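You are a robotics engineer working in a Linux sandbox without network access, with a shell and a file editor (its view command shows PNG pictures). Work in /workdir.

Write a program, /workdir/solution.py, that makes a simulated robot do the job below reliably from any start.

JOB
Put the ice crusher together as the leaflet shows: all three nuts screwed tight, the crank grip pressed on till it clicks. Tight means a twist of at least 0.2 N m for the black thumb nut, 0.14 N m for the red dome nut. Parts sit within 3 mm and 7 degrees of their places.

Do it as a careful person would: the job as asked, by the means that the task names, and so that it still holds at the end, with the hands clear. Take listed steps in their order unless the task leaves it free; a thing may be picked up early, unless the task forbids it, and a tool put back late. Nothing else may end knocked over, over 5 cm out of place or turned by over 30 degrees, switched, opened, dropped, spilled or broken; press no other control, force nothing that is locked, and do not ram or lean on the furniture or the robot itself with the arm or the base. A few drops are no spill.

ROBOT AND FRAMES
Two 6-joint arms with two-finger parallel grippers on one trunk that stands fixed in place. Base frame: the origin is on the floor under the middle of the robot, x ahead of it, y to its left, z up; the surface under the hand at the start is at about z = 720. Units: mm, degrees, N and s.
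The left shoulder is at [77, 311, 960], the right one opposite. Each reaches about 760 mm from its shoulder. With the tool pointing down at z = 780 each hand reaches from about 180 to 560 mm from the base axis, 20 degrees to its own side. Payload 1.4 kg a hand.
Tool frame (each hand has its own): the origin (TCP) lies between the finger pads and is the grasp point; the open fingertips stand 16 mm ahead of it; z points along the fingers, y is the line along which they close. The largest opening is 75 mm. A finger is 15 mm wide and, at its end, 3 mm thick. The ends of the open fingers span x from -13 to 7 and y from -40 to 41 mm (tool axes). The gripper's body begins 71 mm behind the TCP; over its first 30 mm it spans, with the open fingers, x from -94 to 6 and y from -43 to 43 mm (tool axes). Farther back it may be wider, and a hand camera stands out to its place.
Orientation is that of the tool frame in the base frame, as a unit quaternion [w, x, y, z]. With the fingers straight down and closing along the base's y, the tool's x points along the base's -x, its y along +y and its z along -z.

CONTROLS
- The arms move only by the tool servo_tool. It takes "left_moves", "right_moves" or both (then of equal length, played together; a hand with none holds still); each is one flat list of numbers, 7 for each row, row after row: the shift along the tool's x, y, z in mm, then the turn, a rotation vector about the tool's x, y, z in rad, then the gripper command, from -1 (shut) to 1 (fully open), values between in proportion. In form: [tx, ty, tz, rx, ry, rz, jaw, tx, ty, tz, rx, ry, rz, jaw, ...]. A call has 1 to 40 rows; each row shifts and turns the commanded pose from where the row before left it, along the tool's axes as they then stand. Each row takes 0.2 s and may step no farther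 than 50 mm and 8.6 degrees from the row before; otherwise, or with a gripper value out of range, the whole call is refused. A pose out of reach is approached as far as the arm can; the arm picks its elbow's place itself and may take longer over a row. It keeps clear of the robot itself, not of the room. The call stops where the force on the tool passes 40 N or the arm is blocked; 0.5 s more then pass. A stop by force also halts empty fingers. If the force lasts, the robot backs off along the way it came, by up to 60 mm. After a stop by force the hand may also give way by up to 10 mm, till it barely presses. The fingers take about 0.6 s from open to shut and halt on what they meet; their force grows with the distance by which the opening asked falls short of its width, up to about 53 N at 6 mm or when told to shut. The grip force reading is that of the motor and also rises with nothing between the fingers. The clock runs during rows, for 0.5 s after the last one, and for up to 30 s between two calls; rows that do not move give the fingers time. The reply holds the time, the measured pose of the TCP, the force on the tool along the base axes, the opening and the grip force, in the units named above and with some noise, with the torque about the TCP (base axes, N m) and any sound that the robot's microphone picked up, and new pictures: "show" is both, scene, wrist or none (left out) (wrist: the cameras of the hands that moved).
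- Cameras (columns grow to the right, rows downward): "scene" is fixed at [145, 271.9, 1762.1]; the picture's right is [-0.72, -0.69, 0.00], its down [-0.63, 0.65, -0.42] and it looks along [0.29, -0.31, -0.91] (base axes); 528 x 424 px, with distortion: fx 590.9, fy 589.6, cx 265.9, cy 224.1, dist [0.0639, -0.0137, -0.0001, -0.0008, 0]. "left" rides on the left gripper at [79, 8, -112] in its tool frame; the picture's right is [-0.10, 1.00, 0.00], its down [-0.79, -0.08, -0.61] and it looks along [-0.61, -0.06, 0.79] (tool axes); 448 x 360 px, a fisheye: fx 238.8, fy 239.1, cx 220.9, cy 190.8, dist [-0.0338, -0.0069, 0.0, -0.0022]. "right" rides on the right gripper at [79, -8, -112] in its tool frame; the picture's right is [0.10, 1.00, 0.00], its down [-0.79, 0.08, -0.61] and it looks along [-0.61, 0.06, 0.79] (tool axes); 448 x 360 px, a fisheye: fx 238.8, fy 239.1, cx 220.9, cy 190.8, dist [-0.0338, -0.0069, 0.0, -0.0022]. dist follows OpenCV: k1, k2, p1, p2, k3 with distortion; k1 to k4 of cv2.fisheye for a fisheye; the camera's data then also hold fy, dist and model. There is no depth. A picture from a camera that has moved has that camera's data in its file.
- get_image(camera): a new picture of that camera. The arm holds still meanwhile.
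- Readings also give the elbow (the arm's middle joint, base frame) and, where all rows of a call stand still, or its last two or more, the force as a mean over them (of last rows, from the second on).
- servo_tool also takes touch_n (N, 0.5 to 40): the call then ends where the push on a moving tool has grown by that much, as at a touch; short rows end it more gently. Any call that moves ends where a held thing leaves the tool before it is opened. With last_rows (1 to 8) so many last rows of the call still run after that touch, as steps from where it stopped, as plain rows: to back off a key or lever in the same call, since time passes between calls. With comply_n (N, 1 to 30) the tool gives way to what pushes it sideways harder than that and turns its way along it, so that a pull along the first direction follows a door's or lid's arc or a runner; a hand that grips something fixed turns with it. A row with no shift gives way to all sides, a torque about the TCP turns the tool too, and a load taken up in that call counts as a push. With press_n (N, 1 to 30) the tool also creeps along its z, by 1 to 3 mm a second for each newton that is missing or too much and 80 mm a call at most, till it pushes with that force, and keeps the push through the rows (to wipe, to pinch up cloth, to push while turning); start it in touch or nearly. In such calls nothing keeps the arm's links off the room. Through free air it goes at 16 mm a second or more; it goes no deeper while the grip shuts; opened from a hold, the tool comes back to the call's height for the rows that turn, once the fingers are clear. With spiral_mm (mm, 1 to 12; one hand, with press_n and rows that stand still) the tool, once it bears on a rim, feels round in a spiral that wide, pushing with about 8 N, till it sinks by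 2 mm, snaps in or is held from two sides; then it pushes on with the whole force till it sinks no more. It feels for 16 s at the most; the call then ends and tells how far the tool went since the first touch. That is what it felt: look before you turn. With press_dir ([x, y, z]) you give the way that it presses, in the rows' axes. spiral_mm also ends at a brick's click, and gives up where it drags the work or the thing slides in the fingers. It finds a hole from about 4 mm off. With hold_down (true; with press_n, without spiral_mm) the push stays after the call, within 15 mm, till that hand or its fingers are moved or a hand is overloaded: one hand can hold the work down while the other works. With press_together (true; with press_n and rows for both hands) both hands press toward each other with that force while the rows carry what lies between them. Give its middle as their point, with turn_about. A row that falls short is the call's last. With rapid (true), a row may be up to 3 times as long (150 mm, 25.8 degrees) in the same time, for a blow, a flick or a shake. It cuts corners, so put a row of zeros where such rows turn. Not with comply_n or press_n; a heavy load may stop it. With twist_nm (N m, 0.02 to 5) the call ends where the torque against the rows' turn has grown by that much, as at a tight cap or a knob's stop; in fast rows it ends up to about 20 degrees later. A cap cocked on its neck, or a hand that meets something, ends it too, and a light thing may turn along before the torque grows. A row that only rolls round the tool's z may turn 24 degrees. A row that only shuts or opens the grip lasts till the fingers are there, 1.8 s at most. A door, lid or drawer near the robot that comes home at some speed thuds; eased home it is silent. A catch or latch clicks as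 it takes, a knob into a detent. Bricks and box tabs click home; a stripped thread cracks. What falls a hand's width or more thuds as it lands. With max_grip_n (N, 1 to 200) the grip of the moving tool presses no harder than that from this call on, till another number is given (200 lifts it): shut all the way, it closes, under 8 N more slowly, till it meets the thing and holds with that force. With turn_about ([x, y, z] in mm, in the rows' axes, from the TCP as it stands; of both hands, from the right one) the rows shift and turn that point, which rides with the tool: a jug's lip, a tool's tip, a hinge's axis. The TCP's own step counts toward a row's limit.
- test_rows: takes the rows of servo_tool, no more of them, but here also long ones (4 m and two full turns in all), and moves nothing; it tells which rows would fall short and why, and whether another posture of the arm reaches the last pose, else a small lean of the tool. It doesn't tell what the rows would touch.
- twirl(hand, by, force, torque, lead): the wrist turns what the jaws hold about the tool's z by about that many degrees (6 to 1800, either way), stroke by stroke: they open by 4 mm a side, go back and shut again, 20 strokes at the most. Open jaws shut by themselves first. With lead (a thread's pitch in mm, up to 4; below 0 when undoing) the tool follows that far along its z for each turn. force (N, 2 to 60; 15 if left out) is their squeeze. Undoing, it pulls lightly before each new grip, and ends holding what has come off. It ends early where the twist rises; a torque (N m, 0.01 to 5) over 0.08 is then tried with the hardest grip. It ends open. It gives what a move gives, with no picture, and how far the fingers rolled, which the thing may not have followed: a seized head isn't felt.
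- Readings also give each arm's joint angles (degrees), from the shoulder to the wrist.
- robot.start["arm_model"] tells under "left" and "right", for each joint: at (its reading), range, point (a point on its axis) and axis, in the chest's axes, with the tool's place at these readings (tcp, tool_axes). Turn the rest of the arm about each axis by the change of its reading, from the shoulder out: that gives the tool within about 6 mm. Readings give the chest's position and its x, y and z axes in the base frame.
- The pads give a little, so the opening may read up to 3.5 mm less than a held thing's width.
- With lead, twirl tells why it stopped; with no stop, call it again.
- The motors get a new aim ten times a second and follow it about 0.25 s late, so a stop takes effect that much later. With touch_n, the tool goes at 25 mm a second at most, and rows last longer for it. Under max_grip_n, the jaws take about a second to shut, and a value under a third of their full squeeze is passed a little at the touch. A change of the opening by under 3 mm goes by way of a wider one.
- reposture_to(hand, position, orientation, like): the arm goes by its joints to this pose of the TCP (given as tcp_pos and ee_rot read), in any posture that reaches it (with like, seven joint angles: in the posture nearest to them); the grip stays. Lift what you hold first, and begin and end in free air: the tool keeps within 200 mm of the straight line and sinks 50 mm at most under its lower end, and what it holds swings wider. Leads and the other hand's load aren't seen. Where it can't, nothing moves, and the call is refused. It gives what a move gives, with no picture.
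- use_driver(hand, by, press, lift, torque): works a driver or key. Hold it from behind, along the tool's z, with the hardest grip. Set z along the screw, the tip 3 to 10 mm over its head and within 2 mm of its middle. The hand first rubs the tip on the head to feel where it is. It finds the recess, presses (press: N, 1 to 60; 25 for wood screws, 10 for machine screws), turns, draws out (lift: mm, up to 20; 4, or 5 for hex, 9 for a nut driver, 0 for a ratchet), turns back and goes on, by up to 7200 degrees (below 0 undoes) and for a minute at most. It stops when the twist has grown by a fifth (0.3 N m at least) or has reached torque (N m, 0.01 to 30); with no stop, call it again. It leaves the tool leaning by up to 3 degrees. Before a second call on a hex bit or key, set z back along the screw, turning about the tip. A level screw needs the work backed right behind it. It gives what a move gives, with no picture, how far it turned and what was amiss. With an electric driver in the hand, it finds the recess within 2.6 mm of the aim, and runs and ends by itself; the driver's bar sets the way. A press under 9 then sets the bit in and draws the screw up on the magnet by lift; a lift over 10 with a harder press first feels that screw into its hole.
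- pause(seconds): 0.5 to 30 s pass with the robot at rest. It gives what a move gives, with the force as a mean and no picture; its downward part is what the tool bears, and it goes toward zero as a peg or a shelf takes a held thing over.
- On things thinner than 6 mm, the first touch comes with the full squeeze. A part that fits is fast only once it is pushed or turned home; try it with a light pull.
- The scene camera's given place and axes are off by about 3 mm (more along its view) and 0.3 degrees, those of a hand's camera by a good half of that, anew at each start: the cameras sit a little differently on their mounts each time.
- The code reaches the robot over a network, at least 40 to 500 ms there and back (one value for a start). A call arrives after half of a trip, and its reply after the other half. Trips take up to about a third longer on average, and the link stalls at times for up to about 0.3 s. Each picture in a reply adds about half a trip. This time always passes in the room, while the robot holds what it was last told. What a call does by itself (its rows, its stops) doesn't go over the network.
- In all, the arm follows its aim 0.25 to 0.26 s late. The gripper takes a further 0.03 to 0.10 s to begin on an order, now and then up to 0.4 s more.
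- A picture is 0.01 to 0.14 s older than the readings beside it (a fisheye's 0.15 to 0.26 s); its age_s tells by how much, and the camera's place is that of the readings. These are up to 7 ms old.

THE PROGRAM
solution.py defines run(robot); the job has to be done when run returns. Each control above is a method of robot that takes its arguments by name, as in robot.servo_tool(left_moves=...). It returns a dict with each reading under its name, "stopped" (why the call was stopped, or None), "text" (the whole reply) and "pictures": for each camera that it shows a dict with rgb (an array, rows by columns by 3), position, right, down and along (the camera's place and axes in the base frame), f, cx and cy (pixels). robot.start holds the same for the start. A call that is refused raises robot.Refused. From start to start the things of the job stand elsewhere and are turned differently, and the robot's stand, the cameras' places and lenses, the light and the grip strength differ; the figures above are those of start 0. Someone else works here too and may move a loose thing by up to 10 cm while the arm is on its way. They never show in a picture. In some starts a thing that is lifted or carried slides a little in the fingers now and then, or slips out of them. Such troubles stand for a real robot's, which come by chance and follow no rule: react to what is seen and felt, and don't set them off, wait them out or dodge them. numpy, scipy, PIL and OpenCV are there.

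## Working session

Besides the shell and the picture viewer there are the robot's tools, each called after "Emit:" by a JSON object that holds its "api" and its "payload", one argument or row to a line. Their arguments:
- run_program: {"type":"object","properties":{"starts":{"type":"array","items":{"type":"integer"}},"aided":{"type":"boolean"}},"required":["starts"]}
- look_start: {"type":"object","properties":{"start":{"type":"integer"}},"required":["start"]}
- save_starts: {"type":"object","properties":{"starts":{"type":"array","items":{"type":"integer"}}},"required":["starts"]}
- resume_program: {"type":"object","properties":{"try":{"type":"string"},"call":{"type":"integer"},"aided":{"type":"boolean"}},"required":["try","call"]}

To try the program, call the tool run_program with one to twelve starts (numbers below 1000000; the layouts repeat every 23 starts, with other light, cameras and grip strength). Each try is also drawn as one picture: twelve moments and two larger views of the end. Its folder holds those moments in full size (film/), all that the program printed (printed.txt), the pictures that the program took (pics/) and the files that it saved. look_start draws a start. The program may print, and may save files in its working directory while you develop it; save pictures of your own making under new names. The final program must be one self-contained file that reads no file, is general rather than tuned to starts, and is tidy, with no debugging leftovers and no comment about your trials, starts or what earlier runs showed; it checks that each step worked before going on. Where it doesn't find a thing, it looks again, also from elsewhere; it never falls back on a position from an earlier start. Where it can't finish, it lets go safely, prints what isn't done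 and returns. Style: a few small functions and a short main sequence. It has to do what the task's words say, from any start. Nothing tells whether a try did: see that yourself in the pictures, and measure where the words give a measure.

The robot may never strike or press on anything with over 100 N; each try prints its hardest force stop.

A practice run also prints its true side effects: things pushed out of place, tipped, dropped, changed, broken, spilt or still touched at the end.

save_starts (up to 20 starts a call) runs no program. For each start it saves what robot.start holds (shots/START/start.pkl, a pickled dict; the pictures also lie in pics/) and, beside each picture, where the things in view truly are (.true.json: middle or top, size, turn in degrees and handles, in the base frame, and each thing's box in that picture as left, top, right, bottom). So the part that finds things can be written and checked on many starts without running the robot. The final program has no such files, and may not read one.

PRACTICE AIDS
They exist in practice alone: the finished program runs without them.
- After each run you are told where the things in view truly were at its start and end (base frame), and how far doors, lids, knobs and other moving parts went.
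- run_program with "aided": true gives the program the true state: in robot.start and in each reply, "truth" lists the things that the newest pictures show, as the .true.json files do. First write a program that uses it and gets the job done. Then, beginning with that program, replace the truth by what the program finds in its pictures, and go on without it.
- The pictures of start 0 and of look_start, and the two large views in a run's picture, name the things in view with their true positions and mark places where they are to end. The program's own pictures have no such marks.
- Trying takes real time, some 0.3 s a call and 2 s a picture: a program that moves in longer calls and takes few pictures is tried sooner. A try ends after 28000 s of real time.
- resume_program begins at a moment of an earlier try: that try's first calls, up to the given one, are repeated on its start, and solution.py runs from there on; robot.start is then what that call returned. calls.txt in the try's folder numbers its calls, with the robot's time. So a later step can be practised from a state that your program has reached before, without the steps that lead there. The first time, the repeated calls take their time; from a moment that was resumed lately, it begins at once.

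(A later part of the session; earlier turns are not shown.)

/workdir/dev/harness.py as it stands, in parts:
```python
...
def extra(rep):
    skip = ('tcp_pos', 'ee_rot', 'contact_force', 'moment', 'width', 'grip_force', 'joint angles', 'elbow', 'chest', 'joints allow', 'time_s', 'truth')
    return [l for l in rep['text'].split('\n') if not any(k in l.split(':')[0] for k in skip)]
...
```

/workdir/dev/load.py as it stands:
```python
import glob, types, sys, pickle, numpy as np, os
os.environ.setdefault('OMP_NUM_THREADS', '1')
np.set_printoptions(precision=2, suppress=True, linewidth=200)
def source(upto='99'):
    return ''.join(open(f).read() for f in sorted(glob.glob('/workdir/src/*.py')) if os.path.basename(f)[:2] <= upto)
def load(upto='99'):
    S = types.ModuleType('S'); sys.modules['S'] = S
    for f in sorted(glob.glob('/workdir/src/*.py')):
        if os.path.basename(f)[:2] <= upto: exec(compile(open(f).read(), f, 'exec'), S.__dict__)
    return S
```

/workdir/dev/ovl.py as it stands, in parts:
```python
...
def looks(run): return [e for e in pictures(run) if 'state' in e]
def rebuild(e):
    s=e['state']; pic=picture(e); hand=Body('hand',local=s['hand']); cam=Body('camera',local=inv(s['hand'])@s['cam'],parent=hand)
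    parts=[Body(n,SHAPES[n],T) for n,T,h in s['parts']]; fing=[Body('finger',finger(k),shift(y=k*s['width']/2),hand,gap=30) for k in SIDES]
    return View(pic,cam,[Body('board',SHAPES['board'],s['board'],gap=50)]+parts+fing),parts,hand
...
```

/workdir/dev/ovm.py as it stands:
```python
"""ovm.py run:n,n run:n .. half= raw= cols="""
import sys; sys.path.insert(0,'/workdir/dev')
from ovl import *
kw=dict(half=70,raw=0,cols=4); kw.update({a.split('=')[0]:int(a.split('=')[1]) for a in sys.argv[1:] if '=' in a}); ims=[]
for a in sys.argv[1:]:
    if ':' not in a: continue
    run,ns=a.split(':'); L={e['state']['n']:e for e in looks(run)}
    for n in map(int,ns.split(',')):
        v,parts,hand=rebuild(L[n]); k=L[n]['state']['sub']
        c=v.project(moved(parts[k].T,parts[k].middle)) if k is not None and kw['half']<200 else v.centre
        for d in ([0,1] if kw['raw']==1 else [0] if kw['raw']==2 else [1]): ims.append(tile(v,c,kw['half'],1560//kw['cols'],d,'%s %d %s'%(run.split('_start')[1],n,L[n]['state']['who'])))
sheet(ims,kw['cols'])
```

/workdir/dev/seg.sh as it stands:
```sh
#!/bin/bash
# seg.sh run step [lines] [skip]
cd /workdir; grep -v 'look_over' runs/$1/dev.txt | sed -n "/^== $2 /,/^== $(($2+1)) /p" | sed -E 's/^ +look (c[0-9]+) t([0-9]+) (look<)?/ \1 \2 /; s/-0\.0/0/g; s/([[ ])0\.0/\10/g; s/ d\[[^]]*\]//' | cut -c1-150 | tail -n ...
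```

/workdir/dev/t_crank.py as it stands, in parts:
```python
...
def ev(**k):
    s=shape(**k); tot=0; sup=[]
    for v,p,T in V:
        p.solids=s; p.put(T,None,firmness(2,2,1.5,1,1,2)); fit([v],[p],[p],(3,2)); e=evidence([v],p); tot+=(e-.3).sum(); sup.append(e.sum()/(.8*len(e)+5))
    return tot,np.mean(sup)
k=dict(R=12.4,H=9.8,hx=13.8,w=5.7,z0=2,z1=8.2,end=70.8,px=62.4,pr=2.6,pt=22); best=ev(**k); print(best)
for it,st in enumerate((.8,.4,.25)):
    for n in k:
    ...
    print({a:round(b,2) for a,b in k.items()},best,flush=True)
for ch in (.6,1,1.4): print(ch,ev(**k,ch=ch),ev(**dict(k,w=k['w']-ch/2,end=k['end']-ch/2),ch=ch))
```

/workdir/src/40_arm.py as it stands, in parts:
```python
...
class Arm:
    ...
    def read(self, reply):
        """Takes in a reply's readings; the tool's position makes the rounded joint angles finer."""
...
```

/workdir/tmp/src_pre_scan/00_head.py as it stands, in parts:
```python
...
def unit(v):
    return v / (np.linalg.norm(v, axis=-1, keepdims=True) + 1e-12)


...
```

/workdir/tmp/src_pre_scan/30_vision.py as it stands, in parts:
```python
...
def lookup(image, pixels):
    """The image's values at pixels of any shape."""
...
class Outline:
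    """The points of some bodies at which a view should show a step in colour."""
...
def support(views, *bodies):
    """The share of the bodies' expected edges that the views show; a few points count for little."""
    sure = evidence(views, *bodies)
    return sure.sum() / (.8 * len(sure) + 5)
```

```bash
cd /workdir; python3 - <<'EOF'
s=open('dev/t_crank.py').read()
s=s.replace("k=dict(R=12.4,H=9.8,hx=13.8,w=5.7,z0=2,z1=8.2,end=70.8,px=62.4,pr=2.6,pt=22)","k=dict(R=12.4,hx=13.,w=6.5,z1=8.6,end=70.8,px=62.4,pr=2.6,pt=21)").replace('z0=2,','z0=0,').replace("(.8,.4,.25)","(.5,.25,.15)")
s=s[:s.index('for ch in')]+"print(ev(**k,z0=2),ev(**k,z0=1),ev(**k,H=9.3),ev(**k,H=10.3))\n"
open('dev/t_crank.py','w').write(s)
EOF
python3 dev/t_crank.py; dev/seg.sh 029_start0 8 14|cut -c1-120;  dev/seg.sh 029_start10 4 16|cut -c1-120; dev/seg.sh 029_start10 5 8|cut -c1-120; dev/seg.sh 029_start12 3 8|cut -c1-120; dev/seg.sh 029_start9 4 22|cut -c1-120
```

```text
(np.float64(811.7096022782135), np.float64(0.7086949625940087))
{'R': 12.4, 'hx': 13.0, 'w': 6.5, 'z1': 9.1, 'end': 70.8, 'px': 62.4, 'pr': 2.6, 'pt': 21} (np.float64(818.3252014781265), np.float64(0.7117005036179445))
{'R': 12.4, 'hx': 13.0, 'w': 6.5, 'z1': 9.1, 'end': 70.8, 'px': 62.4, 'pr': 2.6, 'pt': 21} (np.float64(818.3252014781265), np.float64(0.7117005036179445))
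{'R': 12.4, 'hx': 13.0, 'w': 6.5, 'z1': 8.95, 'end': 70.8, 'px': 62.4, 'pr': 2.6, 'pt': 21} (np.float64(820.7436710511372), np.float64(0.712383441115034))
(np.float64(819.5753325007356), np.float64(0.7118376445360745)) (np.float64(818.2808055935297), np.float64(0.7117674417053403)) (np.float64(805.3986785257555), np.float64(0.7140832424051957)) (np.float64(819.8298792989577), np.float64(0.7124207252534218))
== 8 lid c340 t713 cpu 103
 take lid c340 t713 left pitch 30 at [348.2 -153.1 729.0] q [-56.  54.  81.  16.  -4.   2.]
 c345 731 glance l lid sup 00 err[-57.8 71.9 0] tilt 0/0
Setback: the lid is not where it should be.
 c352 749 glance r stand sup 0.48 err[1.2 0.8 -0.4] tilt 0/0
 c355 754 glance r lid sup 00 err[-57.8 71.9 0] tilt 0/0
 search lid c355 t754
 detect lid True c364 t767 [408.5 -227.1 729.0] tilt 0 best 0.81
 take lid c364 t767 left pitch 52 at [408.5 -227.1 729.0] q [-55.  63.  74.  -9.  -6.   2.]
 c370 786 glance l lid sup 0.66 err[1.8 -3.2 0] tilt 0/0
 c375 793 glance l lid sup 0.46 err[1.4 -3.8 0] tilt 0/0
 c382 803 glance l lid sup 0.32 err[1.8 -3.0 1.0] tilt 1/0
  width 32.5
 c385 808 approach l lid sup 0.32 err[1.6 -0.5 -0.3] tilt 0/0 st 0.47[-0.1 -0.7]
== 4 rotor c164 t412 cpu 65
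 take rotor c164 t412 left pitch 42 at [353.0 107.7 729.0] q [-32.  19. 144. -21.   0.  -1.]
 c169 429 glance l rotor sup 0.46 err[3.1 -1.2 0] tilt 0/0
 c171 432 glance l rotor sup 0.26 err[3.1 0 0] tilt 0/0
 c175 440 glance l rotor sup 08 err[12.2 -1.9 56.0] tilt 0/2
Setback: the rotor is not where it should be.
Setback: the rotor has slipped out.
 c183 457 glance r stand sup 0.48 err[3.1 0.4 -0.4] tilt 0/0
 search rotor c183 t457
 detect rotor True c194 t482 [347.5 102.7 729.0] tilt 0 best 0.46
 take rotor c194 t482 right pitch 42 at [347.5 102.7 729.0] q [ 53.  39. 107.  -6.   5.  -7.]
 c199 500 glance r rotor sup 0.22 err[1.4 -2.8 0] tilt 0/0
 c201 503 glance r rotor sup 0.34 err[3.1 -1.0 0] tilt 0/0
 c205 511 glance r rotor sup 0.61 err[2.3 -1.5 0.4] tilt 0/0
  width 18.3
 c208 518 approach r rotor sup 0.50 err[1.9 -1.1 1.9] tilt 1/1 st 0.38[1.8 0.2]
== 5 hopper c225 t560 cpu 77
 take hopper c225 t560 right pitch 42 at [472.5 -232.5 729.0] q [ 22.  41. 100.  22. -38.  58.]
 c228 569 glance r hopper sup 06 err[-4.4 -29.7 0] tilt 0/0 yaw -1
Setback: the hopper is not where it should be.
 c233 580 glance r stand sup 0.48 err[3.1 0.3 -0.5] tilt 0/0
 c236 586 glance r hopper sup 09 err[-3.7 -24.2 0] tilt 0/0 yaw -5
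 search hopper c236 t586
 detect hopper True c245 t601 [482.4 -203.9 729.7] tilt 1 best 0.89
== 3 ring c140 t302 cpu 66
 take ring c140 t302 right pitch 42 at [302.3 174.1 729.2] q [63. 47. 96. -2. -1.  1.]
 c145 318 glance r ring sup 08 err[-13.6 80.0 -0.6] tilt 0/2
Setback: the ring is not where it should be.
 c150 324 glance r stand sup 0.50 err[2.4 1.1 -0.4] tilt 0/0
 c155 335 glance l ring sup 03 err[-14.4 80.4 0.7] tilt 0/1
 search ring c155 t335
 detect ring True c164 t346 [316.4 94.1 729.0] tilt 0 best 0.94
== 4 rotor c170 t406 cpu 76
 take rotor c170 t406 right pitch 42 at [349.9 131.0 729.0] q [ 55.  40. 105.  -9.   4.  -1.]
 c173 414 glance r rotor sup 0.11 err[1.6 3.5 0] tilt 0/0
Setback: the rotor is not where it should be.
 c182 435 glance l stand sup 0.37 err[1.5 -1.2 -0.5] tilt 0/0
 c185 440 glance l rotor sup 0.51 err[2.9 1.1 0] tilt 0/0
 take rotor c185 t440 right pitch 52 at [348.9 128.1 729.0] q [ 55.  36. 116. -26.   5.  -0.]
 c190 457 glance r rotor sup 0.15 err[5.1 -2.0 0] tilt 0/0
Setback: the rotor is not where it should be.
 c199 478 glance l stand sup 0.38 err[1.6 -1.4 -0.5] tilt 0/0
 c202 482 glance l rotor sup 0.58 err[2.9 1.0 0] tilt 0/0
 take rotor c202 t482 right pitch 42 at [348.9 128.0 729.0] q [ 61.  41. 100.  -1. -19.  26.]
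 c208 504 glance r rotor sup 0.24 err[5.0 1.1 0] tilt 0/0
 c211 508 glance r rotor sup 0.52 err[5.7 2.4 0] tilt 0/0
 c216 516 glance r rotor sup 0.62 err[5.9 1.4 1.4] tilt 1/0
  width 18.4
 c219 522 approach r rotor sup 0.31 err[5.2 2.8 0.9] tilt 0/0 st 0.40[0.9 0.3]
  q [32. 20. 78. 38. -0.  4.]
 c225 530 hover r rotor sup 0.30 err[5.5 2.9 0.5] tilt 1/1 st 0.39[0.6 0.5]
   land c231 [-3.9 0.3] rise -0.5 h inf
   scan c232 [-3.1 2.6] rise -0.7 h -0.1
   scan c233 [-1.2 -1.1] rise -0.6 h -0.1
```

```bash
cd /workdir; python3 dev/ovm.py 029_start10:169,171,175,199 029_start9:173,190,208,211 cols=4 half=120; python3 - <<'EOF'
import sys,pickle; sys.path.insert(0,'/workdir/dev')
from harness import *
for e in pickle.load(open('runs/029_start10/log.pkl','rb')):
    if 171<=e['n']<=179:
        r=e['rep']
        if e['call']!='get_image': print(e['n'],e['call'],e['kw'],r['left_tcp_pos'],r['left_width'],r['left_grip_force'],r['left_contact_force'],[x[:150] for x in extra(r)])
        print('   ',[(t['centre'],t['tilt']) for t in r.get('truth') or [] if t['name']=='toothed rotor'])
EOF
```

```text
    [([351.0, 107.0, 778.0], 0)]
172 servo_tool {} [350.4, 116.1, 772.7] 45.0 0.1 [2.1, 1.1, 3.6] ['left_mean force: [0.83, 0.76, 3.34]', 'right_mean force: [-0.05, 0.79, -0.36]']
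    [([351.0, 107.0, 778.0], 0)]
173 servo_tool {'max_grip_n': 200} [350.4, 115.8, 772.6] 18.1 53.4 [1.1, 0.1, 3.8] ['left_mean force: [1.2, 0.89, 2.91]', 'right_mean force: [0.01, 1.04, -0.45]']
    [([351.0, 107.0, 778.0], 0)]
174 servo_tool {} [356.9, 111.4, 826.6] 18.7 0.1 [0.6, 0.2, -3.7] ['left_mean force: [-0.14, 0.27, -5.87]', 'right_mean force: [-0.4, 0.97, -0.86]']
    [([348.0, 105.0, 778.0], 0)]
    [([348.0, 105.0, 778.0], 0)]
176 servo_tool {} [358.4, 110.8, 828.3] 0.0 37.5 [0.1, -0.2, 0.1] ['stopped in row 1 (left hand): the held thing left the tool; the commanded pose is now the measured one']
    [([348.0, 105.0, 778.0], 0)]
177 reposture_to {'hand': 'left', 'position': [358.94054146077883, 110.39595101074818, 828.9244235230283], 'orientation': [0.3330386410050741, 0.24602291222285255, 0.9053437511405765, -0.09439641163513489]} [358.4, 110.8, 828.3] 0.0 37.3 [0.3, 0.4, 0.5] []
    [([348.0, 105.0, 778.0], 0)]
178 reposture_to {'hand': 'right', 'position': [241.92827074948121, -460.1861552496727, 997.039954682085], 'orientation': [-0.017932970314235665, 0.2810971574219915, 0.9595056803011738, 0.003412643369367511]} [358.4, 110.8, 828.3] 0.0 37.3 [0.5, -0.6, -0.1] []
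    [([348.0, 105.0, 778.0], 0)]
179 servo_tool {} [259.0, 457.6, 998.2] 0.0 37.9 [-4.7, -4.6, -2.8] ['left_mean force: [-4.05, -3.56, -2.49]', 'right_mean force: [0.55, -0.62, -0.02]']
    [([348.0, 105.0, 778.0], 0)]
```

View /workdir/tmp/m.png

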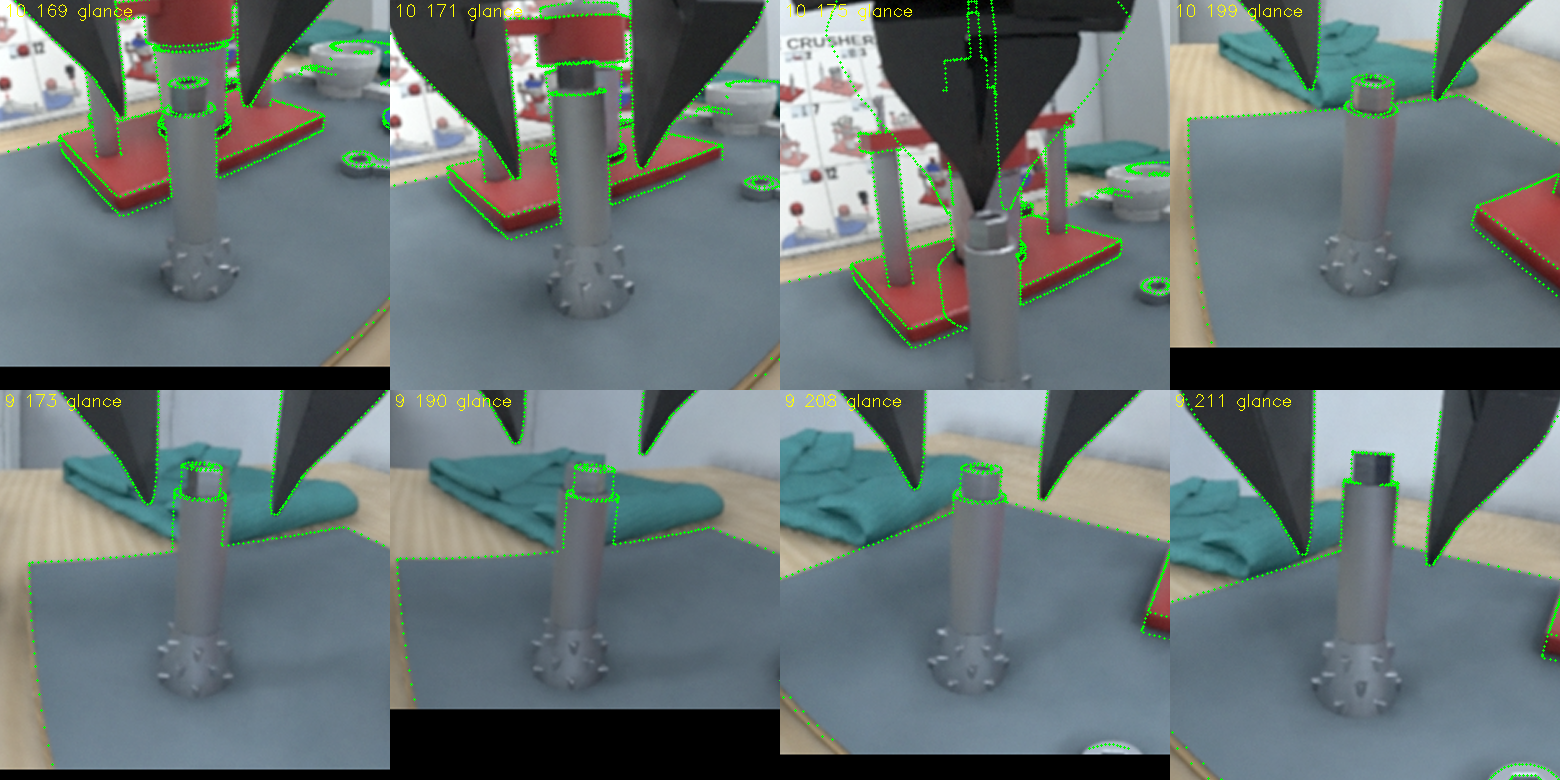

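```bash
cd /workdir; cat > dev/t_flank.py <<'EOF'
import sys,re,os; sys.path.insert(0,'/workdir/dev')
from ovl import *
for name,look in (('rotor','dull'),('cup','steel'),('ring','steel'),('crank','steel')):
  rows=[]
  for run in sorted(os.path.basename(r) for r in glob.glob('/workdir/runs/029_start*')):
    for e in looks(run):
        s=e['state']
        if s['who']!='glance' or s['sub'] is None or s['parts'][s['sub']][0]!=name: continue
        v,parts,hand=rebuild(e); p=parts[s['sub']]
        if support([v],p)<.3: continue
        old=LOOKS[look]; LOOKS[look]=((255,0,255),(255,0,254)); o=Outline(v,[p]); LOOKS[look]=old
        mat=(abs(o.colours-LOOKS['mat'][0]).sum(2)<1); side=(abs(o.colours-(255,0,254)).sum(2)<.5)
        k=(mat[0]&side[1])|(mat[1]&side[0]); sg=np.where(side[0],1,-1)[k,None]
        if k.sum()<10: continue
        d=lookup(v.rgb,o.pixels[k]+2.5*sg*o.normals[k])-lookup(v.rgb,o.pixels[k]-2.5*sg*o.normals[k])
        rows.append([*np.median(d,0),np.degrees(np.arcsin(unit(v.camera.T[:3,3]-p.T[:3,3])[2]))])
  rows=np.array(rows); print(name,len(rows),'median',np.median(rows,0),'p10',np.percentile(rows,10,0),'p90',np.percentile(rows,90,0))
EOF
python3 dev/t_flank.py
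```

```text
rotor 20 median [ 3.66  0.25 -1.06 42.49] p10 [ -4.06  -9.62 -11.54  31.86] p90 [10.54  5.39  4.67 52.67]
cup 43 median [ 3.3  -3.49 -4.13 46.8 ] p10 [ -9.86 -12.04 -10.53  34.34] p90 [ 9.91  5.98  3.41 57.64]
ring 28 median [ 4.04 -1.04 -4.03 31.81] p10 [-2.18 -4.96 -8.21 26.51] p90 [16.86  8.37  6.29 40.02]
crank 35 median [ 0.69 -0.52 -1.56 28.87] p10 [-12.85 -15.79 -16.37  14.56] p90 [36.17 33.3  31.17 52.79]
```

```bash
cd /workdir; dev/seg.sh 029_start6 4 200|cut -c1-110 | grep -v 'scan c' | head -40; dev/seg.sh 029_start14 6 40|cut -c1-150; dev/seg.sh 029_start15 7 30|cut -c1-130;
```

```text
== 4 rotor c180 t371 cpu 84
 take rotor c180 t371 right pitch 30 at [612.1 -253.7 729.0] q [ 5. 52. 75. 19. -2.  5.]
 c183 378 glance r rotor sup 0.56 err[-2.7 -0.1 0] tilt 0/0
 c186 382 glance r rotor sup 0.52 err[-1.2 0 0] tilt 0/0
 c190 387 glance r rotor sup 0.64 err[-5.1 -0.3 0.7] tilt 0/11
  width 17.4
 c193 393 approach r rotor sup 0.41 err[-5.4 1.4 0.7] tilt 12/0 st 0.49[-5.0 1.0]
  q [ -9.  -1. 102.  34.  -3.   5.]
 c199 400 hover r rotor sup 0.45 err[-4.9 2.1 0.3] tilt 12/1 st 0.51[-4.4 1.7]
   land c205 [-3.3 -2.1] rise 0.3 h inf
   -> False (3, 0)
 c213 430 hover r rotor sup 0.47 err[-3.8 1.5 0.1] tilt 11/0 st 0.50[-4.3 1.3]
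   land c215 [-5.4 0.3] rise -0.7 h -0.8
   -> False (5.5, 0)
 c226 459 hover r rotor sup 0.47 err[-3.7 1.6 0.1] tilt 11/0 st 0.48[-4.2 1.5]
   land c230 [-3.2 0.3] rise -0.6 h -0.5
   -> False (3, 1.5)
 c237 482 hover r rotor sup 0.45 err[-3.3 1.4 0.1] tilt 11/0 st 0.50[-4.1 1.5]
   land c239 [-2.8 -2.6] rise -0.3 h -0.2
   -> False (3, -1.5)
 c248 504 hover r rotor sup 0.45 err[-3.4 1.7 0] tilt 11/0 st 0.49[-3.4 1.7]
   land c250 [0.4 -0.8] rise -0.2 h 0.2
   -> False (0, 0)
 c256 519 hover r rotor sup 0.44 err[-3.6 1.0 0.2] tilt 10/0 st 0.48[-3.6 1.4]
   land c258 [-5.8 1.9] rise -2.1 h -2.2
   sunk c259 [-7.6 0.7] rise -13.5 h -14.2
   sunk c261 [-9.3 0.5] rise -25.8 h -26.9
   sunk c263 [-9.3 0.4] rise -31.9 h -33.4
   sunk c265 [-9.6 1.5] rise -35.6 h -37.1
   sunk c267 [-8.1 0.8] rise -31.6 h -33.0
   sunk c269 [-9.2 1.6] rise -40.9 h -42.9
   sunk c271 [-8.8 1.4] rise -43.1 h -45.0
   sunk c273 [-7.1 1.0] rise -33.9 h -35.3
   -> False (5.5, 2.5)
 c280 570 hover r rotor sup 0.52 err[-2.5 0.5 -0.3] tilt 11/8 st 0.48[-3.0 1.2]
   land c286 [-8.5 -2.5] rise -2.0 h -2.7
   sunk c287 [-7.7 -3.2] rise -2.5 h -3.1
   sunk c289 [-7.2 -2.0] rise -2.4 h -3.1
   sunk c291 [-3.6 -4.1] rise -2.6 h -3.3
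   sunk c293 [-3.3 1.1] rise -20.7 h -21.7
== 6 nut c240 t530 cpu 80
 take nut c240 t530 right pitch 139 at [590.3 -28.9 732.2] q [ 20.  64.  71.   3.  41. -38.]
 c243 540 glance r nut sup 0.28 err[5.1 -8.8 0] tilt 90/89
 c245 542 glance r nut sup 0.35 err[4.7 -9.0 0.4] tilt 90/95
Setback: the fingers missed the nut.
 c256 565 glance l stand sup 0.57 err[2.9 -5.2 -0.4] tilt 0/0
 c261 577 glance r nut sup 0.32 err[-0.5 -9.9 1.6] tilt 90/95
 take nut c261 t577 right pitch 144 at [592.4 -31.8 733.7] q [ 23.  59.  85. -16.  27. -19.]
 c264 588 glance r nut sup 0.18 err[-0.8 -9.1 1.3] tilt 90/96
 c267 592 glance r nut sup 00 err[-0.6 -8.8 1.2] tilt 90/96
Setback: the nut is not where it should be.
 c276 610 glance l stand sup 0.57 err[2.9 -5.4 -0.5] tilt 0/0
 c281 622 glance r nut sup 0.33 err[0.1 -9.9 1.1] tilt 90/97
 take nut c281 t622 right pitch 139 at [592.6 -32.0 734.1] q [ 22.  66.  61.  17.  32. -38.]
 c284 631 glance r nut sup 0.24 err[5.2 -10.4 1.0] tilt 90/97
 c287 635 glance r nut sup 0.31 err[5.9 -10.7 0.5] tilt 90/100
Setback: the fingers missed the nut.
 c298 657 glance l stand sup 0.55 err[3.0 -5.2 -0.5] tilt 0/0
 c303 669 glance r nut sup 0.32 err[-2.0 -10.5 2.6] tilt 90/100
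 take nut c303 t669 right pitch 142 at [600.0 -35.1 734.7] q [ 22.  67.  60.  16.  31. -36.]
 c306 677 glance r nut sup 0.31 err[5.1 -11.8 1.3] tilt 90/104
 c309 681 glance r nut sup 0.30 err[5.4 -11.8 0.8] tilt 90/107
Setback: the fingers missed the nut.
 c323 707 glance l stand sup 0.56 err[2.8 -5.5 -0.5] tilt 0/0
 c328 719 glance r nut sup 0.39 err[2.8 -13.0 2.2] tilt 90/106
 take nut c328 t719 right pitch 145 at [607.5 -37.1 735.9] q [ 24.  64.  69.   4.  19. -18.]
 c331 727 glance r nut sup 0.39 err[4.0 -12.6 0.4] tilt 90/109
 c334 731 glance r nut sup 0.49 err[3.4 -12.5 0.4] tilt 90/110
Setback: the fingers missed the nut.
 c346 754 glance l stand sup 0.56 err[2.9 -5.3 -0.5] tilt 0/0
 c351 766 glance r nut sup 0.27 err[-3.0 -8.9 2.8] tilt 90/110
 take nut c351 t766 right pitch 139 at [606.5 -36.6 736.7] q [ 26.  73.  45.  28.   9. -11.]
 c354 774 glance r nut sup 0.37 err[3.1 -12.9 0.6] tilt 90/118
  ! follow c356 stopped in row 1 (right hand): the force on the tool passed its limit at 40 N (the readings are from after the
 c357 778 glance r nut sup 00 err[1.5 -14.4 2.4] tilt 90/118
Setback: the nut is not where it should be.
  ! follow c360 stopped in row 6 (right hand): the force on the tool passed its limit at 40 N (the readings are from after the
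 c366 797 glance l stand sup 0.57 err[3.0 -5.2 -0.5] tilt 0/0
 c371 808 glance r nut sup 0.31 err[1.7 -14.3 2.4] tilt 90/118
 take nut c371 t808 right pitch 148 at [610.6 -41.4 737.8] q [ 25.  75.  39.  33.  14. -21.]
== 7 nut c633 t1212 cpu 209
 take nut c633 t1212 right pitch 90 at [561.8 -220.9 741.6] q [ 9. 51. 89. 12.  3. -2.]
 c638 1236 glance r nut sup 00 err[-141.4 22.8 13.5] tilt 0/90
Setback: the nut is not where it should be.
 c647 1252 glance l stand sup 0.43 err[2.7 -28.8 -0.4] tilt 0/0
 c652 1262 glance r nut sup 00 err[-141.4 22.8 13.5] tilt 0/90
 search nut c652 t1262
 detect nut True c661 t1274 [710.8 -280.8 734.9] tilt 179 best 0.54
 detect nut True c664 t1280 [710.7 -275.4 720.0] tilt 0 best 0.54
 take nut c664 t1280 right pitch 52 at [710.7 -275.4 720.0] q [ 5. 72. 61. -2. -2.  5.]
 c667 1286 glance r nut sup 0.72 err[5.1 -21.9 -0.5] tilt 0/0
 c669 1288 glance r nut sup 0.66 err[6.2 -20.4 -0.5] tilt 0/0
 c674 1295 glance r nut sup 0.43 err[5.1 -22.0 1.2] tilt 1/1
  width 23.4
 c677 1300 approach r nut sup 0.72 err[2.9 -18.1 0.1] tilt 1/5 st 0.32[2.6 -17.9]
  q [  9.  33.  89.  16.  33. -28.]
Stopped: CAP
```

```bash
cd /workdir; ls; ls src dev tmp | head -150; wc -l src/*; cat src/00_head* src/10_solids* src/20_parts*
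```

```text
dev
pics
runs
shots
solution.py
src
start0
tmp
dev:
__pycache__
base0.py
boxfit.py
crk.py
crk2.py
diag.py
ed.py
exp.py
exp2.py
harness.py
inhand.py
inhand2.py
inhand3.py
kin0.py
last.sh
load.py
models0.py
mont.py
ovl.py
ovm.py
plan.py
plan_crank.py
probe_head.py
seg.sh
sum.sh
t_arc.py
t_arm.py
t_arm2.py
t_c2.py
t_c3.py
t_c4.py
t_c5.py
t_chest.py
t_chest2.py
t_col.py
t_crank.py
t_det.py
t_det2.py
t_det3.py
t_det4.py
t_det5.py
t_det6.py
t_det7.py
t_drift.py
t_finger.py
t_finger2.py
t_flank.py
t_geom.py
t_hand.py
t_hand2.py
t_hex.py
t_hex2.py
t_hex3.py
t_hex4.py
t_l.py
t_mount.py
t_near.py
t_route.py
t_sag.py
t_show.py
t_steel.py
t_stiff.py
t_trunk.py
t_trunk2.py
t_trunk3.py
t_trunk4.py
t_v.py
t_v2.py
t_world.py
tl.py
top.py
tr.py
tune.py
viz.py

src:
00_head.py
10_solids.py
20_parts.py
30_vision.py
40_arm.py
50_bench.py
60_plan.py
70_hands.py
80_find.py
90_main.py

tmp:
P.pkl
a.png
a.txt
armdata.pkl
b.png
b.txt
chest.pkl
e1.py
e2.py
hands0.pkl
hexv.pkl
ih1.pkl
ih2.pkl
m.png
m0.png
m1.png
m2.png
p1.txt
p2.txt
src_028
src_old
src_pre_scan
   88 src/00_head.py
  160 src/10_solids.py
   88 src/20_parts.py
  220 src/30_vision.py
  231 src/40_arm.py
  163 src/50_bench.py
  294 src/60_plan.py
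  400 src/70_hands.py
  191 src/80_find.py
  143 src/90_main.py
 1978 total
"""Puts the ice crusher together in the leaflet's order.

The motors' readings are some degrees off, so every pose that matters is measured: models of the parts are
fitted to the edges in the pictures, together with the cameras' own poses.  Units: mm, degrees, N.
"""
import collections
import contextlib
import copy
import itertools

import cv2
import numpy as np
from scipy import ndimage
from scipy.spatial import ConvexHull, cKDTree
from scipy.spatial.transform import Rotation

DEG = np.pi / 180
UP = np.array([0., 0., 1.])


class Setback(Exception):
    """A step did not work out."""


# ---------------------------------------------------------------- poses (4 x 4 matrices)

def pose(position=(0, 0, 0), turn=np.eye(3)):
    T = np.eye(4)
    T[:3, :3], T[:3, 3] = turn, position
    return T


def shift(x=0., y=0., z=0.):
    return pose((x, y, z))


def spin(axis, degrees):
    """A turn about axis 0, 1 or 2."""
    T, (i, j) = np.eye(4), ((1, 2), (2, 0), (0, 1))[axis]
    T[i, i] = T[j, j] = np.cos(degrees * DEG)
    T[j, i] = np.sin(degrees * DEG)
    T[i, j] = -T[j, i]
    return T


def inv(T):
    return pose(-T[:3, :3].T @ T[:3, 3], T[:3, :3].T)


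def moved(T, points):
    return points @ T[:3, :3].T + T[:3, 3]


def from_twist(v):
    """The pose of a shift (mm) and a rotation vector (degrees)."""
    return pose(v[:3], cv2.Rodrigues(np.asarray(v[3:], float) * DEG)[0])


def to_twist(T):
    return np.r_[T[:3, 3], Rotation.from_matrix(T[:3, :3]).as_rotvec() / DEG]


def adjoint(T):
    """Takes a small twist from the frame T to the frame in which T is given."""
    return np.block([[T[:3, :3], np.cross(T[:3, 3], T[:3, :3].T).T * DEG], [np.zeros((3, 3)), T[:3, :3]]])


def unit(v):
    return v / (np.linalg.norm(v, axis=-1, keepdims=True) + 1e-12)


def tilt_of(T):
    return np.arccos(np.clip(T[2, 2], -1, 1)) / DEG


def heading(v):
    return np.arctan2(v[1], v[0]) / DEG


def wrap(degrees, period=360):
    return (degrees + period / 2) % period - period / 2


def firmness(*sigmas):
    """The information matrix of six standard deviations."""
    return np.diag(1 / np.array(sigmas, float) ** 2)


# ---------------------------------------------------------------- shapes

# How each material looks from above and from the side.
LOOKS = {'wood': ((150, 125, 95), (115, 90, 60)), 'mat': ((76, 87, 95), (115, 88, 55)),
         'red': ((150, 48, 48), (100, 26, 26)), 'blue': ((42, 62, 160), (24, 34, 105)),
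         'white': ((185, 185, 185), (128, 130, 130)), 'black': ((50, 50, 52), (24, 24, 25)),
         'brass': ((150, 112, 30), (95, 68, 16)), 'steel': ((175, 178, 186), (84, 85, 92)),
         'thread': ((175, 178, 186), (135, 137, 143)), 'hole': ((35, 35, 35), (35, 35, 35)),
         'dull': ((95, 96, 103), (84, 85, 92)),
         'hand': ((48, 48, 50), (40, 40, 42)), 'paper': ((165, 162, 160), (150, 148, 146))}


class Lathe:
    """A solid of revolution; its outline (radius, height) runs outward, upward and back."""

    def __init__(self, look, outline, at=(0, 0)):
        self.look, self.at, self.outline = look, np.array([*at, 0.]), np.array(outline, float)
        self.start, self.run = self.outline[:-1], np.diff(self.outline, axis=0)
        self.normal = unit(np.c_[self.run[:, 1], -self.run[:, 0]])

    def hit(self, eye, rays):
        """Distance and surface normal at which each ray from the eye enters."""
        e, (nr, nz) = eye - self.at, self.normal.T
        c, dz = (self.normal * self.start).sum(1) - nz * e[2], nz * rays[:, 2:]
        A = nr ** 2 * (rays[:, :2] ** 2).sum(1, keepdims=True) - dz ** 2
        B = nr ** 2 * (rays[:, :2] @ e[:2])[:, None] + c * dz
        root = np.sqrt(np.maximum(B * B - A * (nr ** 2 * (e[:2] @ e[:2]) - c ** 2), 0))
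        t = (-B - np.where(nr < 0, -root, root)) / (A + 1e-15)
        x, y, z = (e[k] + t * rays[:, k:k + 1] for k in range(3))
        r, z = np.sqrt(x * x + y * y) - self.start[:, 0], z - self.start[:, 1]
        along = (r * self.run[:, 0] + z * self.run[:, 1]) / (self.run ** 2).sum(1)
        t = np.where((along >= 0) & (along <= 1) & (abs(r * nr + z * nz) < .05) & (t > 0), t, np.inf)
        k = np.arange(len(rays)), t.argmin(1)
        return t[k], np.c_[unit(np.c_[x[k], y[k]]) * nr[k[1], None], nz[k[1]]]

    def edges(self, eye, gap):
        """Points and tangents along the rims and the flanks' outlines."""
        points, tangents, e = [], [], eye - self.at
        for r, z in np.unique(self.outline[self.outline[:, 0] > 0], axis=0):
            a = np.linspace(0, 2 * np.pi, int(np.clip(2 * np.pi * r / gap, 8, 90)), endpoint=False)
            points.append(np.c_[r * np.cos(a), r * np.sin(a), 0 * a + z])
            tangents.append(np.c_[-np.sin(a), np.cos(a), 0 * a])
        for (r, z), (dr, dz), (nr, nz) in zip(self.start, self.run, self.normal):
            cos = (r - nz / nr * (e[2] - z)) / np.hypot(*e[:2]) if dz > 0 else 2
            for a in np.arctan2(e[1], e[0]) + np.array([-1, 1]) * np.arccos(cos) if abs(cos) < 1 else ():
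                out = np.array([np.cos(a), np.sin(a), 0])
                s = spaced(np.hypot(dr, dz), gap)
                points.append((r + s * dr) * out + (z + s * dz) * UP)
                tangents.append(0 * s + unit(dr * out + dz * UP))
        return np.vstack(points) + self.at, np.vstack(tangents)

    def skin(self, gap):
        """Points on the surface."""
        rims = np.vstack([self.outline] + [a + spaced(np.hypot(*d), gap) * d for a, d in zip(self.start, self.run)
                                           if np.hypot(*d) > 1.5 * gap])
        turns = [np.linspace(0, 2 * np.pi, int(2 * np.pi * r / gap) + 4, endpoint=False) for r, _ in rims]
        return np.vstack([np.c_[r * np.cos(a), r * np.sin(a), 0 * a + z] for (r, z), a in zip(rims, turns)]) + self.at


class Hull:
    """A convex solid, given by its corners."""

    def __init__(self, look, corners):
        hull = ConvexHull(np.array(corners, float))
        self.look, self.planes = look, np.unique(hull.equations.round(6), axis=0)
        self.corners = hull.points[hull.vertices]
        self.faces, normals = hull.points[hull.simplices], hull.equations[:, :3]
        self.lines = [np.delete(self.faces[i], k, 0) for i, near in enumerate(hull.neighbors)
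                      for k, j in enumerate(near) if j > i and normals[i] @ normals[j] < .995]

    def hit(self, eye, rays):
        slope = rays @ self.planes[:, :3].T + 1e-12
        t = -(self.planes[:, :3] @ eye + self.planes[:, 3]) / slope
        enter, leave = np.where(slope < 0, t, -np.inf), np.where(slope > 0, t, np.inf).min(1)
        first = enter.max(1)
        return np.where((first < leave) & (first > 0), first, np.inf), self.planes[enter.argmax(1), :3]

    def edges(self, eye, gap):
        points = [a + spaced(np.linalg.norm(b - a), gap) * (b - a) for a, b in self.lines]
        return np.vstack(points), np.vstack([0 * p + unit(b - a) for p, (a, b) in zip(points, self.lines)])

    def skin(self, gap):
        points = []
        for face in self.faces:
            n = int(np.linalg.norm(face - face[[1, 2, 0]], axis=1).max() / gap) + 1
            i, j = np.triu_indices(n + 1)
            points.append(np.c_[i, j - i, n - j] / n @ face)
        return thinned(np.vstack([self.corners, *points]), gap)

    def distance(self, points):
        """How far points lie outside (a little less off the corners)."""
        return (points @ self.planes[:, :3].T + self.planes[:, 3]).max(-1)


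def thinned(points, gap):
    return points[np.unique((points / gap).round(), axis=0, return_index=True)[1]]


def spaced(length, gap):
    n = int(np.clip(length / gap, 1, 60))
    return (np.arange(n)[:, None] + .5) / n


def box(look, x, y, z):
    return Hull(look, list(itertools.product(x, y, z)))


def prism(look, sides, across, z, at=(0, 0), phase=0):
    """A regular prism, so much across its flats, with a corner at the angle phase."""
    a, r = (np.arange(sides) * 360 / sides + phase) * DEG, across / 2 / np.cos(np.pi / sides)
    return Hull(look, [(at[0] + r * np.cos(t), at[1] + r * np.sin(t), h) for t in a for h in z])


def tube(look, inner, outer, low, high, at=(0, 0)):
    bore = [(inner, low)] if inner else []
    return Lathe(look, [(inner, low), (outer, low), (outer, high), (inner, high)] + bore, at)


class Body:
    """A frame, maybe with a shape, that hangs from a parent; belief and info are the prior on its local pose."""

    def __init__(self, name, solids=(), local=np.eye(4), parent=None, info=None, gap=4):
        self.name = name
        self.reshape(solids, gap)
        self.put(local, parent, info)

    def reshape(self, solids, gap=7):
        self.solids = list(solids)
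        self.skin = np.vstack([s.skin(gap) for s in solids] or [np.zeros((1, 3))])
        self.middle = (self.skin.min(0) + self.skin.max(0)) / 2
        self.radius = np.linalg.norm(self.skin - self.middle, axis=1).max() + 4

    def put(self, local, parent=None, info=None):
        self.local, self.belief, self.parent, self.info = local, local, parent, info

    @property
    def T(self):
        return self.local if self.parent is None else self.parent.T @ self.local

    def chain(self):
        return [self] + (self.parent.chain() if self.parent else [])


def cast(bodies, eye, rays):
    """What the rays meet: distance, index of the body (-1 for none) and the colour to expect."""
    depth, index = np.full(len(rays), np.inf), np.full(len(rays), -1)
    colour = np.tile(np.array(LOOKS['wood'][0], float), (len(rays), 1))
    for i, body in enumerate(bodies):
        T = body.T
        centre = moved(T, body.middle) - eye
        near = np.flatnonzero(centre @ centre - np.maximum(rays @ centre, 0) ** 2 < body.radius ** 2)
        for solid in body.solids if len(near) else ():
            t, normal = solid.hit(moved(inv(T), eye), rays[near] @ T[:3, :3])
            first = t < depth[near]
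            top, side = np.array(LOOKS[solid.look], float)
            depth[near[first]], index[near[first]] = t[first], i
            colour[near[first]] = side + np.clip(normal[first] @ T[2, :3], 0, 1)[:, None] * (top - side)
    return depth, index, colour


# ---------------------------------------------------------------- the parts, each with its foot at the origin

TABLE, BOARD = 720, 729                 # heights
STUD, PIN = 78.2, 62.4                  # from the shaft to a stud and to the crank's pin
SIDES = (-1, 1)


def hole(radius, top, at=(0, 0)):
    return tube('hole', 0, radius, top - 1, top + .05, at)


def bore(radius, top=1):
    """A hole that shows from below too."""
    return tube('hole', 0, radius, -.05, top + .05)


def wings(look, low, high):
    return [solid for s in SIDES for solid in (box(look, (32 * s, 91.3 * s), (-12, 12), (low, high)),
                                               hole(3.3, high, (s * STUD, 0)))]


def post(x):
    return [tube('steel', 0, 9, 13, 111.7, (x, 0)), tube('steel', 0, 2.8, 111.7, 133, (x, 0)),
            tube('thread', 0, 2.8, 133, 146.5, (x, 0))]


SHAPES = {
    'board': [box('mat', (-298, 298), (-147.5, 147.5), (0, 9))],
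    'stand': [box('red', (-99.3, 99.3), (-59.3, 59.3), (0, 14.5)), tube('black', 27, 29.5, 14.5, 21.6),
              *post(-STUD), *post(STUD)],
    'cup': [Lathe('steel', [(0, 0), (25, 0), (28.9, 68.3), (25.7, 68.3), (22, 3), (0, 3)]), hole(22, 3)],
    'housing': [tube('red', 29.8, 34.1, 0, 33.8), tube('red', 0, 10, 0, 6), box('red', (-31, 31), (-4, 4), (0, 5.5)),
                tube('steel', 0, 4, 6, 116), tube('thread', 0, 3, 116, 125.5), *wings('red', 22, 33.8)],
    'bush': [tube('brass', 0, 10, 0, 11.7), bore(4, 11.7)],
    'ring': [tube('steel', 23.3, 29.4, 0, 39)],
    'rotor': [Lathe('dull', [(0, 0), (16, 0), (16, 20), (9.5, 27), (9.6, 86), (0, 86)]), tube('steel', 0, 9.6, 86, 87.5),
              tube('steel', 0, 7.3, 87.5, 97.7), bore(4.1, 97.7)],
    'hopper': [Lathe('white', [(30.3, 0), (34, 0), (34, 11.2), (42.7, 35.4), (42.7, 49.5), (39, 49.5), (39, 35.4),
                               (30.3, 11.2), (30.3, 0)]), *wings('white', 0, 11.2)],
    'lid': [Lathe('blue', [(0, 0), (38, 0), (38, 4.7), (44, 4.7), (44, 8.6), (16.8, 8.6), (16.8, 23.7), (0, 23.7)]),
            hole(10.3, 23.7)],
    'crank': [tube('steel', 0, 12.4, 0, 9.8), prism('hole', 6, 13.8, (8.8, 9.85), phase=30),
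              box('steel', (10, 70.8), (-5.7, 5.7), (2, 8.2)), tube('steel', 0, 2.6, 8.2, 22, (PIN, 0))],
    'nut': [tube('black', 0, 7.4, 0, 4), tube('black', 0, 12.5, 4, 14.6), bore(3.1, 14.6)],
    'dome': [Lathe('red', [(0, 0), (12.2, 0), (12.2, 14.8), (8.1, 18.3), (0, 20)]), bore(3.1)],
    'grip': [Lathe('black', [(0, 0), (7.4, 0), (7.4, 11), (11.1, 19.3), (11.1, 31), (6, 33.3), (0, 33.8)])],
}

# weight; the pinch's width, its distance from the axis and heights for the fingertips; the part beneath and the seat's
# height on it; and heights over that seat at which the part first touches, clears all and is let go.
Kind = collections.namedtuple('Kind', 'weight width aside tips base seat entry clear release')
KINDS = {
    'stand': Kind(0, 18, 0, (45, 70), None, 0, 0, 0, 0),
    'cup': Kind(1.3, 57, 0, (48,), 'stand', 16, 5.6, 8, 0),
    'housing': Kind(2.9, 8, 0, (62, 78), 'stand', 90, 34.5, 35, 0),
    'bush': Kind(.3, 20, 0, (1.5,), 'housing', 6, 120, 120, 52),
    'ring': Kind(2.7, 59, 0, (26,), 'housing', 3.5, 30.5, 122, 12),
    'rotor': Kind(2.6, 19, 0, (42, 58), 'housing', 18, 108, 108, 0),
    'hopper': Kind(.8, 4, 41, (38,), 'stand', 124, 22.5, 92, 0),
    'nut': Kind(.2, 25, 0, (2.5,), 'stand', 135.5, 11.3, 12, 6),
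    'lid': Kind(.5, 33.5, 0, (11,), 'rotor', 60, 22.8, 48, 0),
    'crank': Kind(.6, 24.8, 0, (1,), 'rotor', 88, 9.7, 20, 0),
    'dome': Kind(.2, 24.4, 0, (2.5,), 'housing', 116.5, 9.3, 10, 6.3),
    'grip': Kind(.1, 22, 0, (16,), 'crank', 10.5, 11.3, 12, 0),
}

# The leaflet's order, with each seat's place along the part beneath.
STEPS = (('cup', 0), ('housing', 0), ('bush', 0), ('ring', 0), ('rotor', 0), ('hopper', 0), ('nut', -STUD), ('nut', STUD),
         ('lid', 0), ('crank', 0), ('dome', 0), ('grip', PIN))


def finger(s):
    """The three convex pieces of a finger whose pad lies at y = 0."""
    tip = [(6.8, 0, 13.7), (6.8, 2.3, 13.7), (.4, 0, 15.8), (.4, 2.3, 15.8), (-8, 0, 12)]
    waist = [(-28.7, .4, -14), (-28.7, 2.4, -14), (6.8, 0, -12.8), (6.8, 7.2, -12.8)]
    knee = [(-44, 1.8, -31), (-44, 6, -31), (-44, 1.8, -70), (-44, 24.3, -70), (-44, 20, -51.6)]
    front = [(8.7, 21, -51.6), (8.7, 24.3, -70), (8.7, 2, -70)]
    heel = [(-94, 2, -57), (-94, 2, -70), (-94, 20, -70), (-94, 20, -60)]
    return [Hull('hand', np.array(c) * [1, s, 1]) for c in (tip + waist, waist + knee + front, knee + heel)]


def hand_body(s):
    """Palm, motors and camera of the left (1) or right (-1) hand."""
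    camera = [(x, 8 * s + y, z) for y in (-12, 12) for x, z in ((70, -119), (88, -105), (102, -123), (84, -138))]
    return [box('hand', (-96, 8), (-46, 46), (-86, -63)), prism('hand', 8, 64, (-170, -86), (-44, 0)),
            box('hand', (-14, 85), (8 * s - 5, 8 * s + 5), (-138, -124)), Hull('hand', camera)]
```

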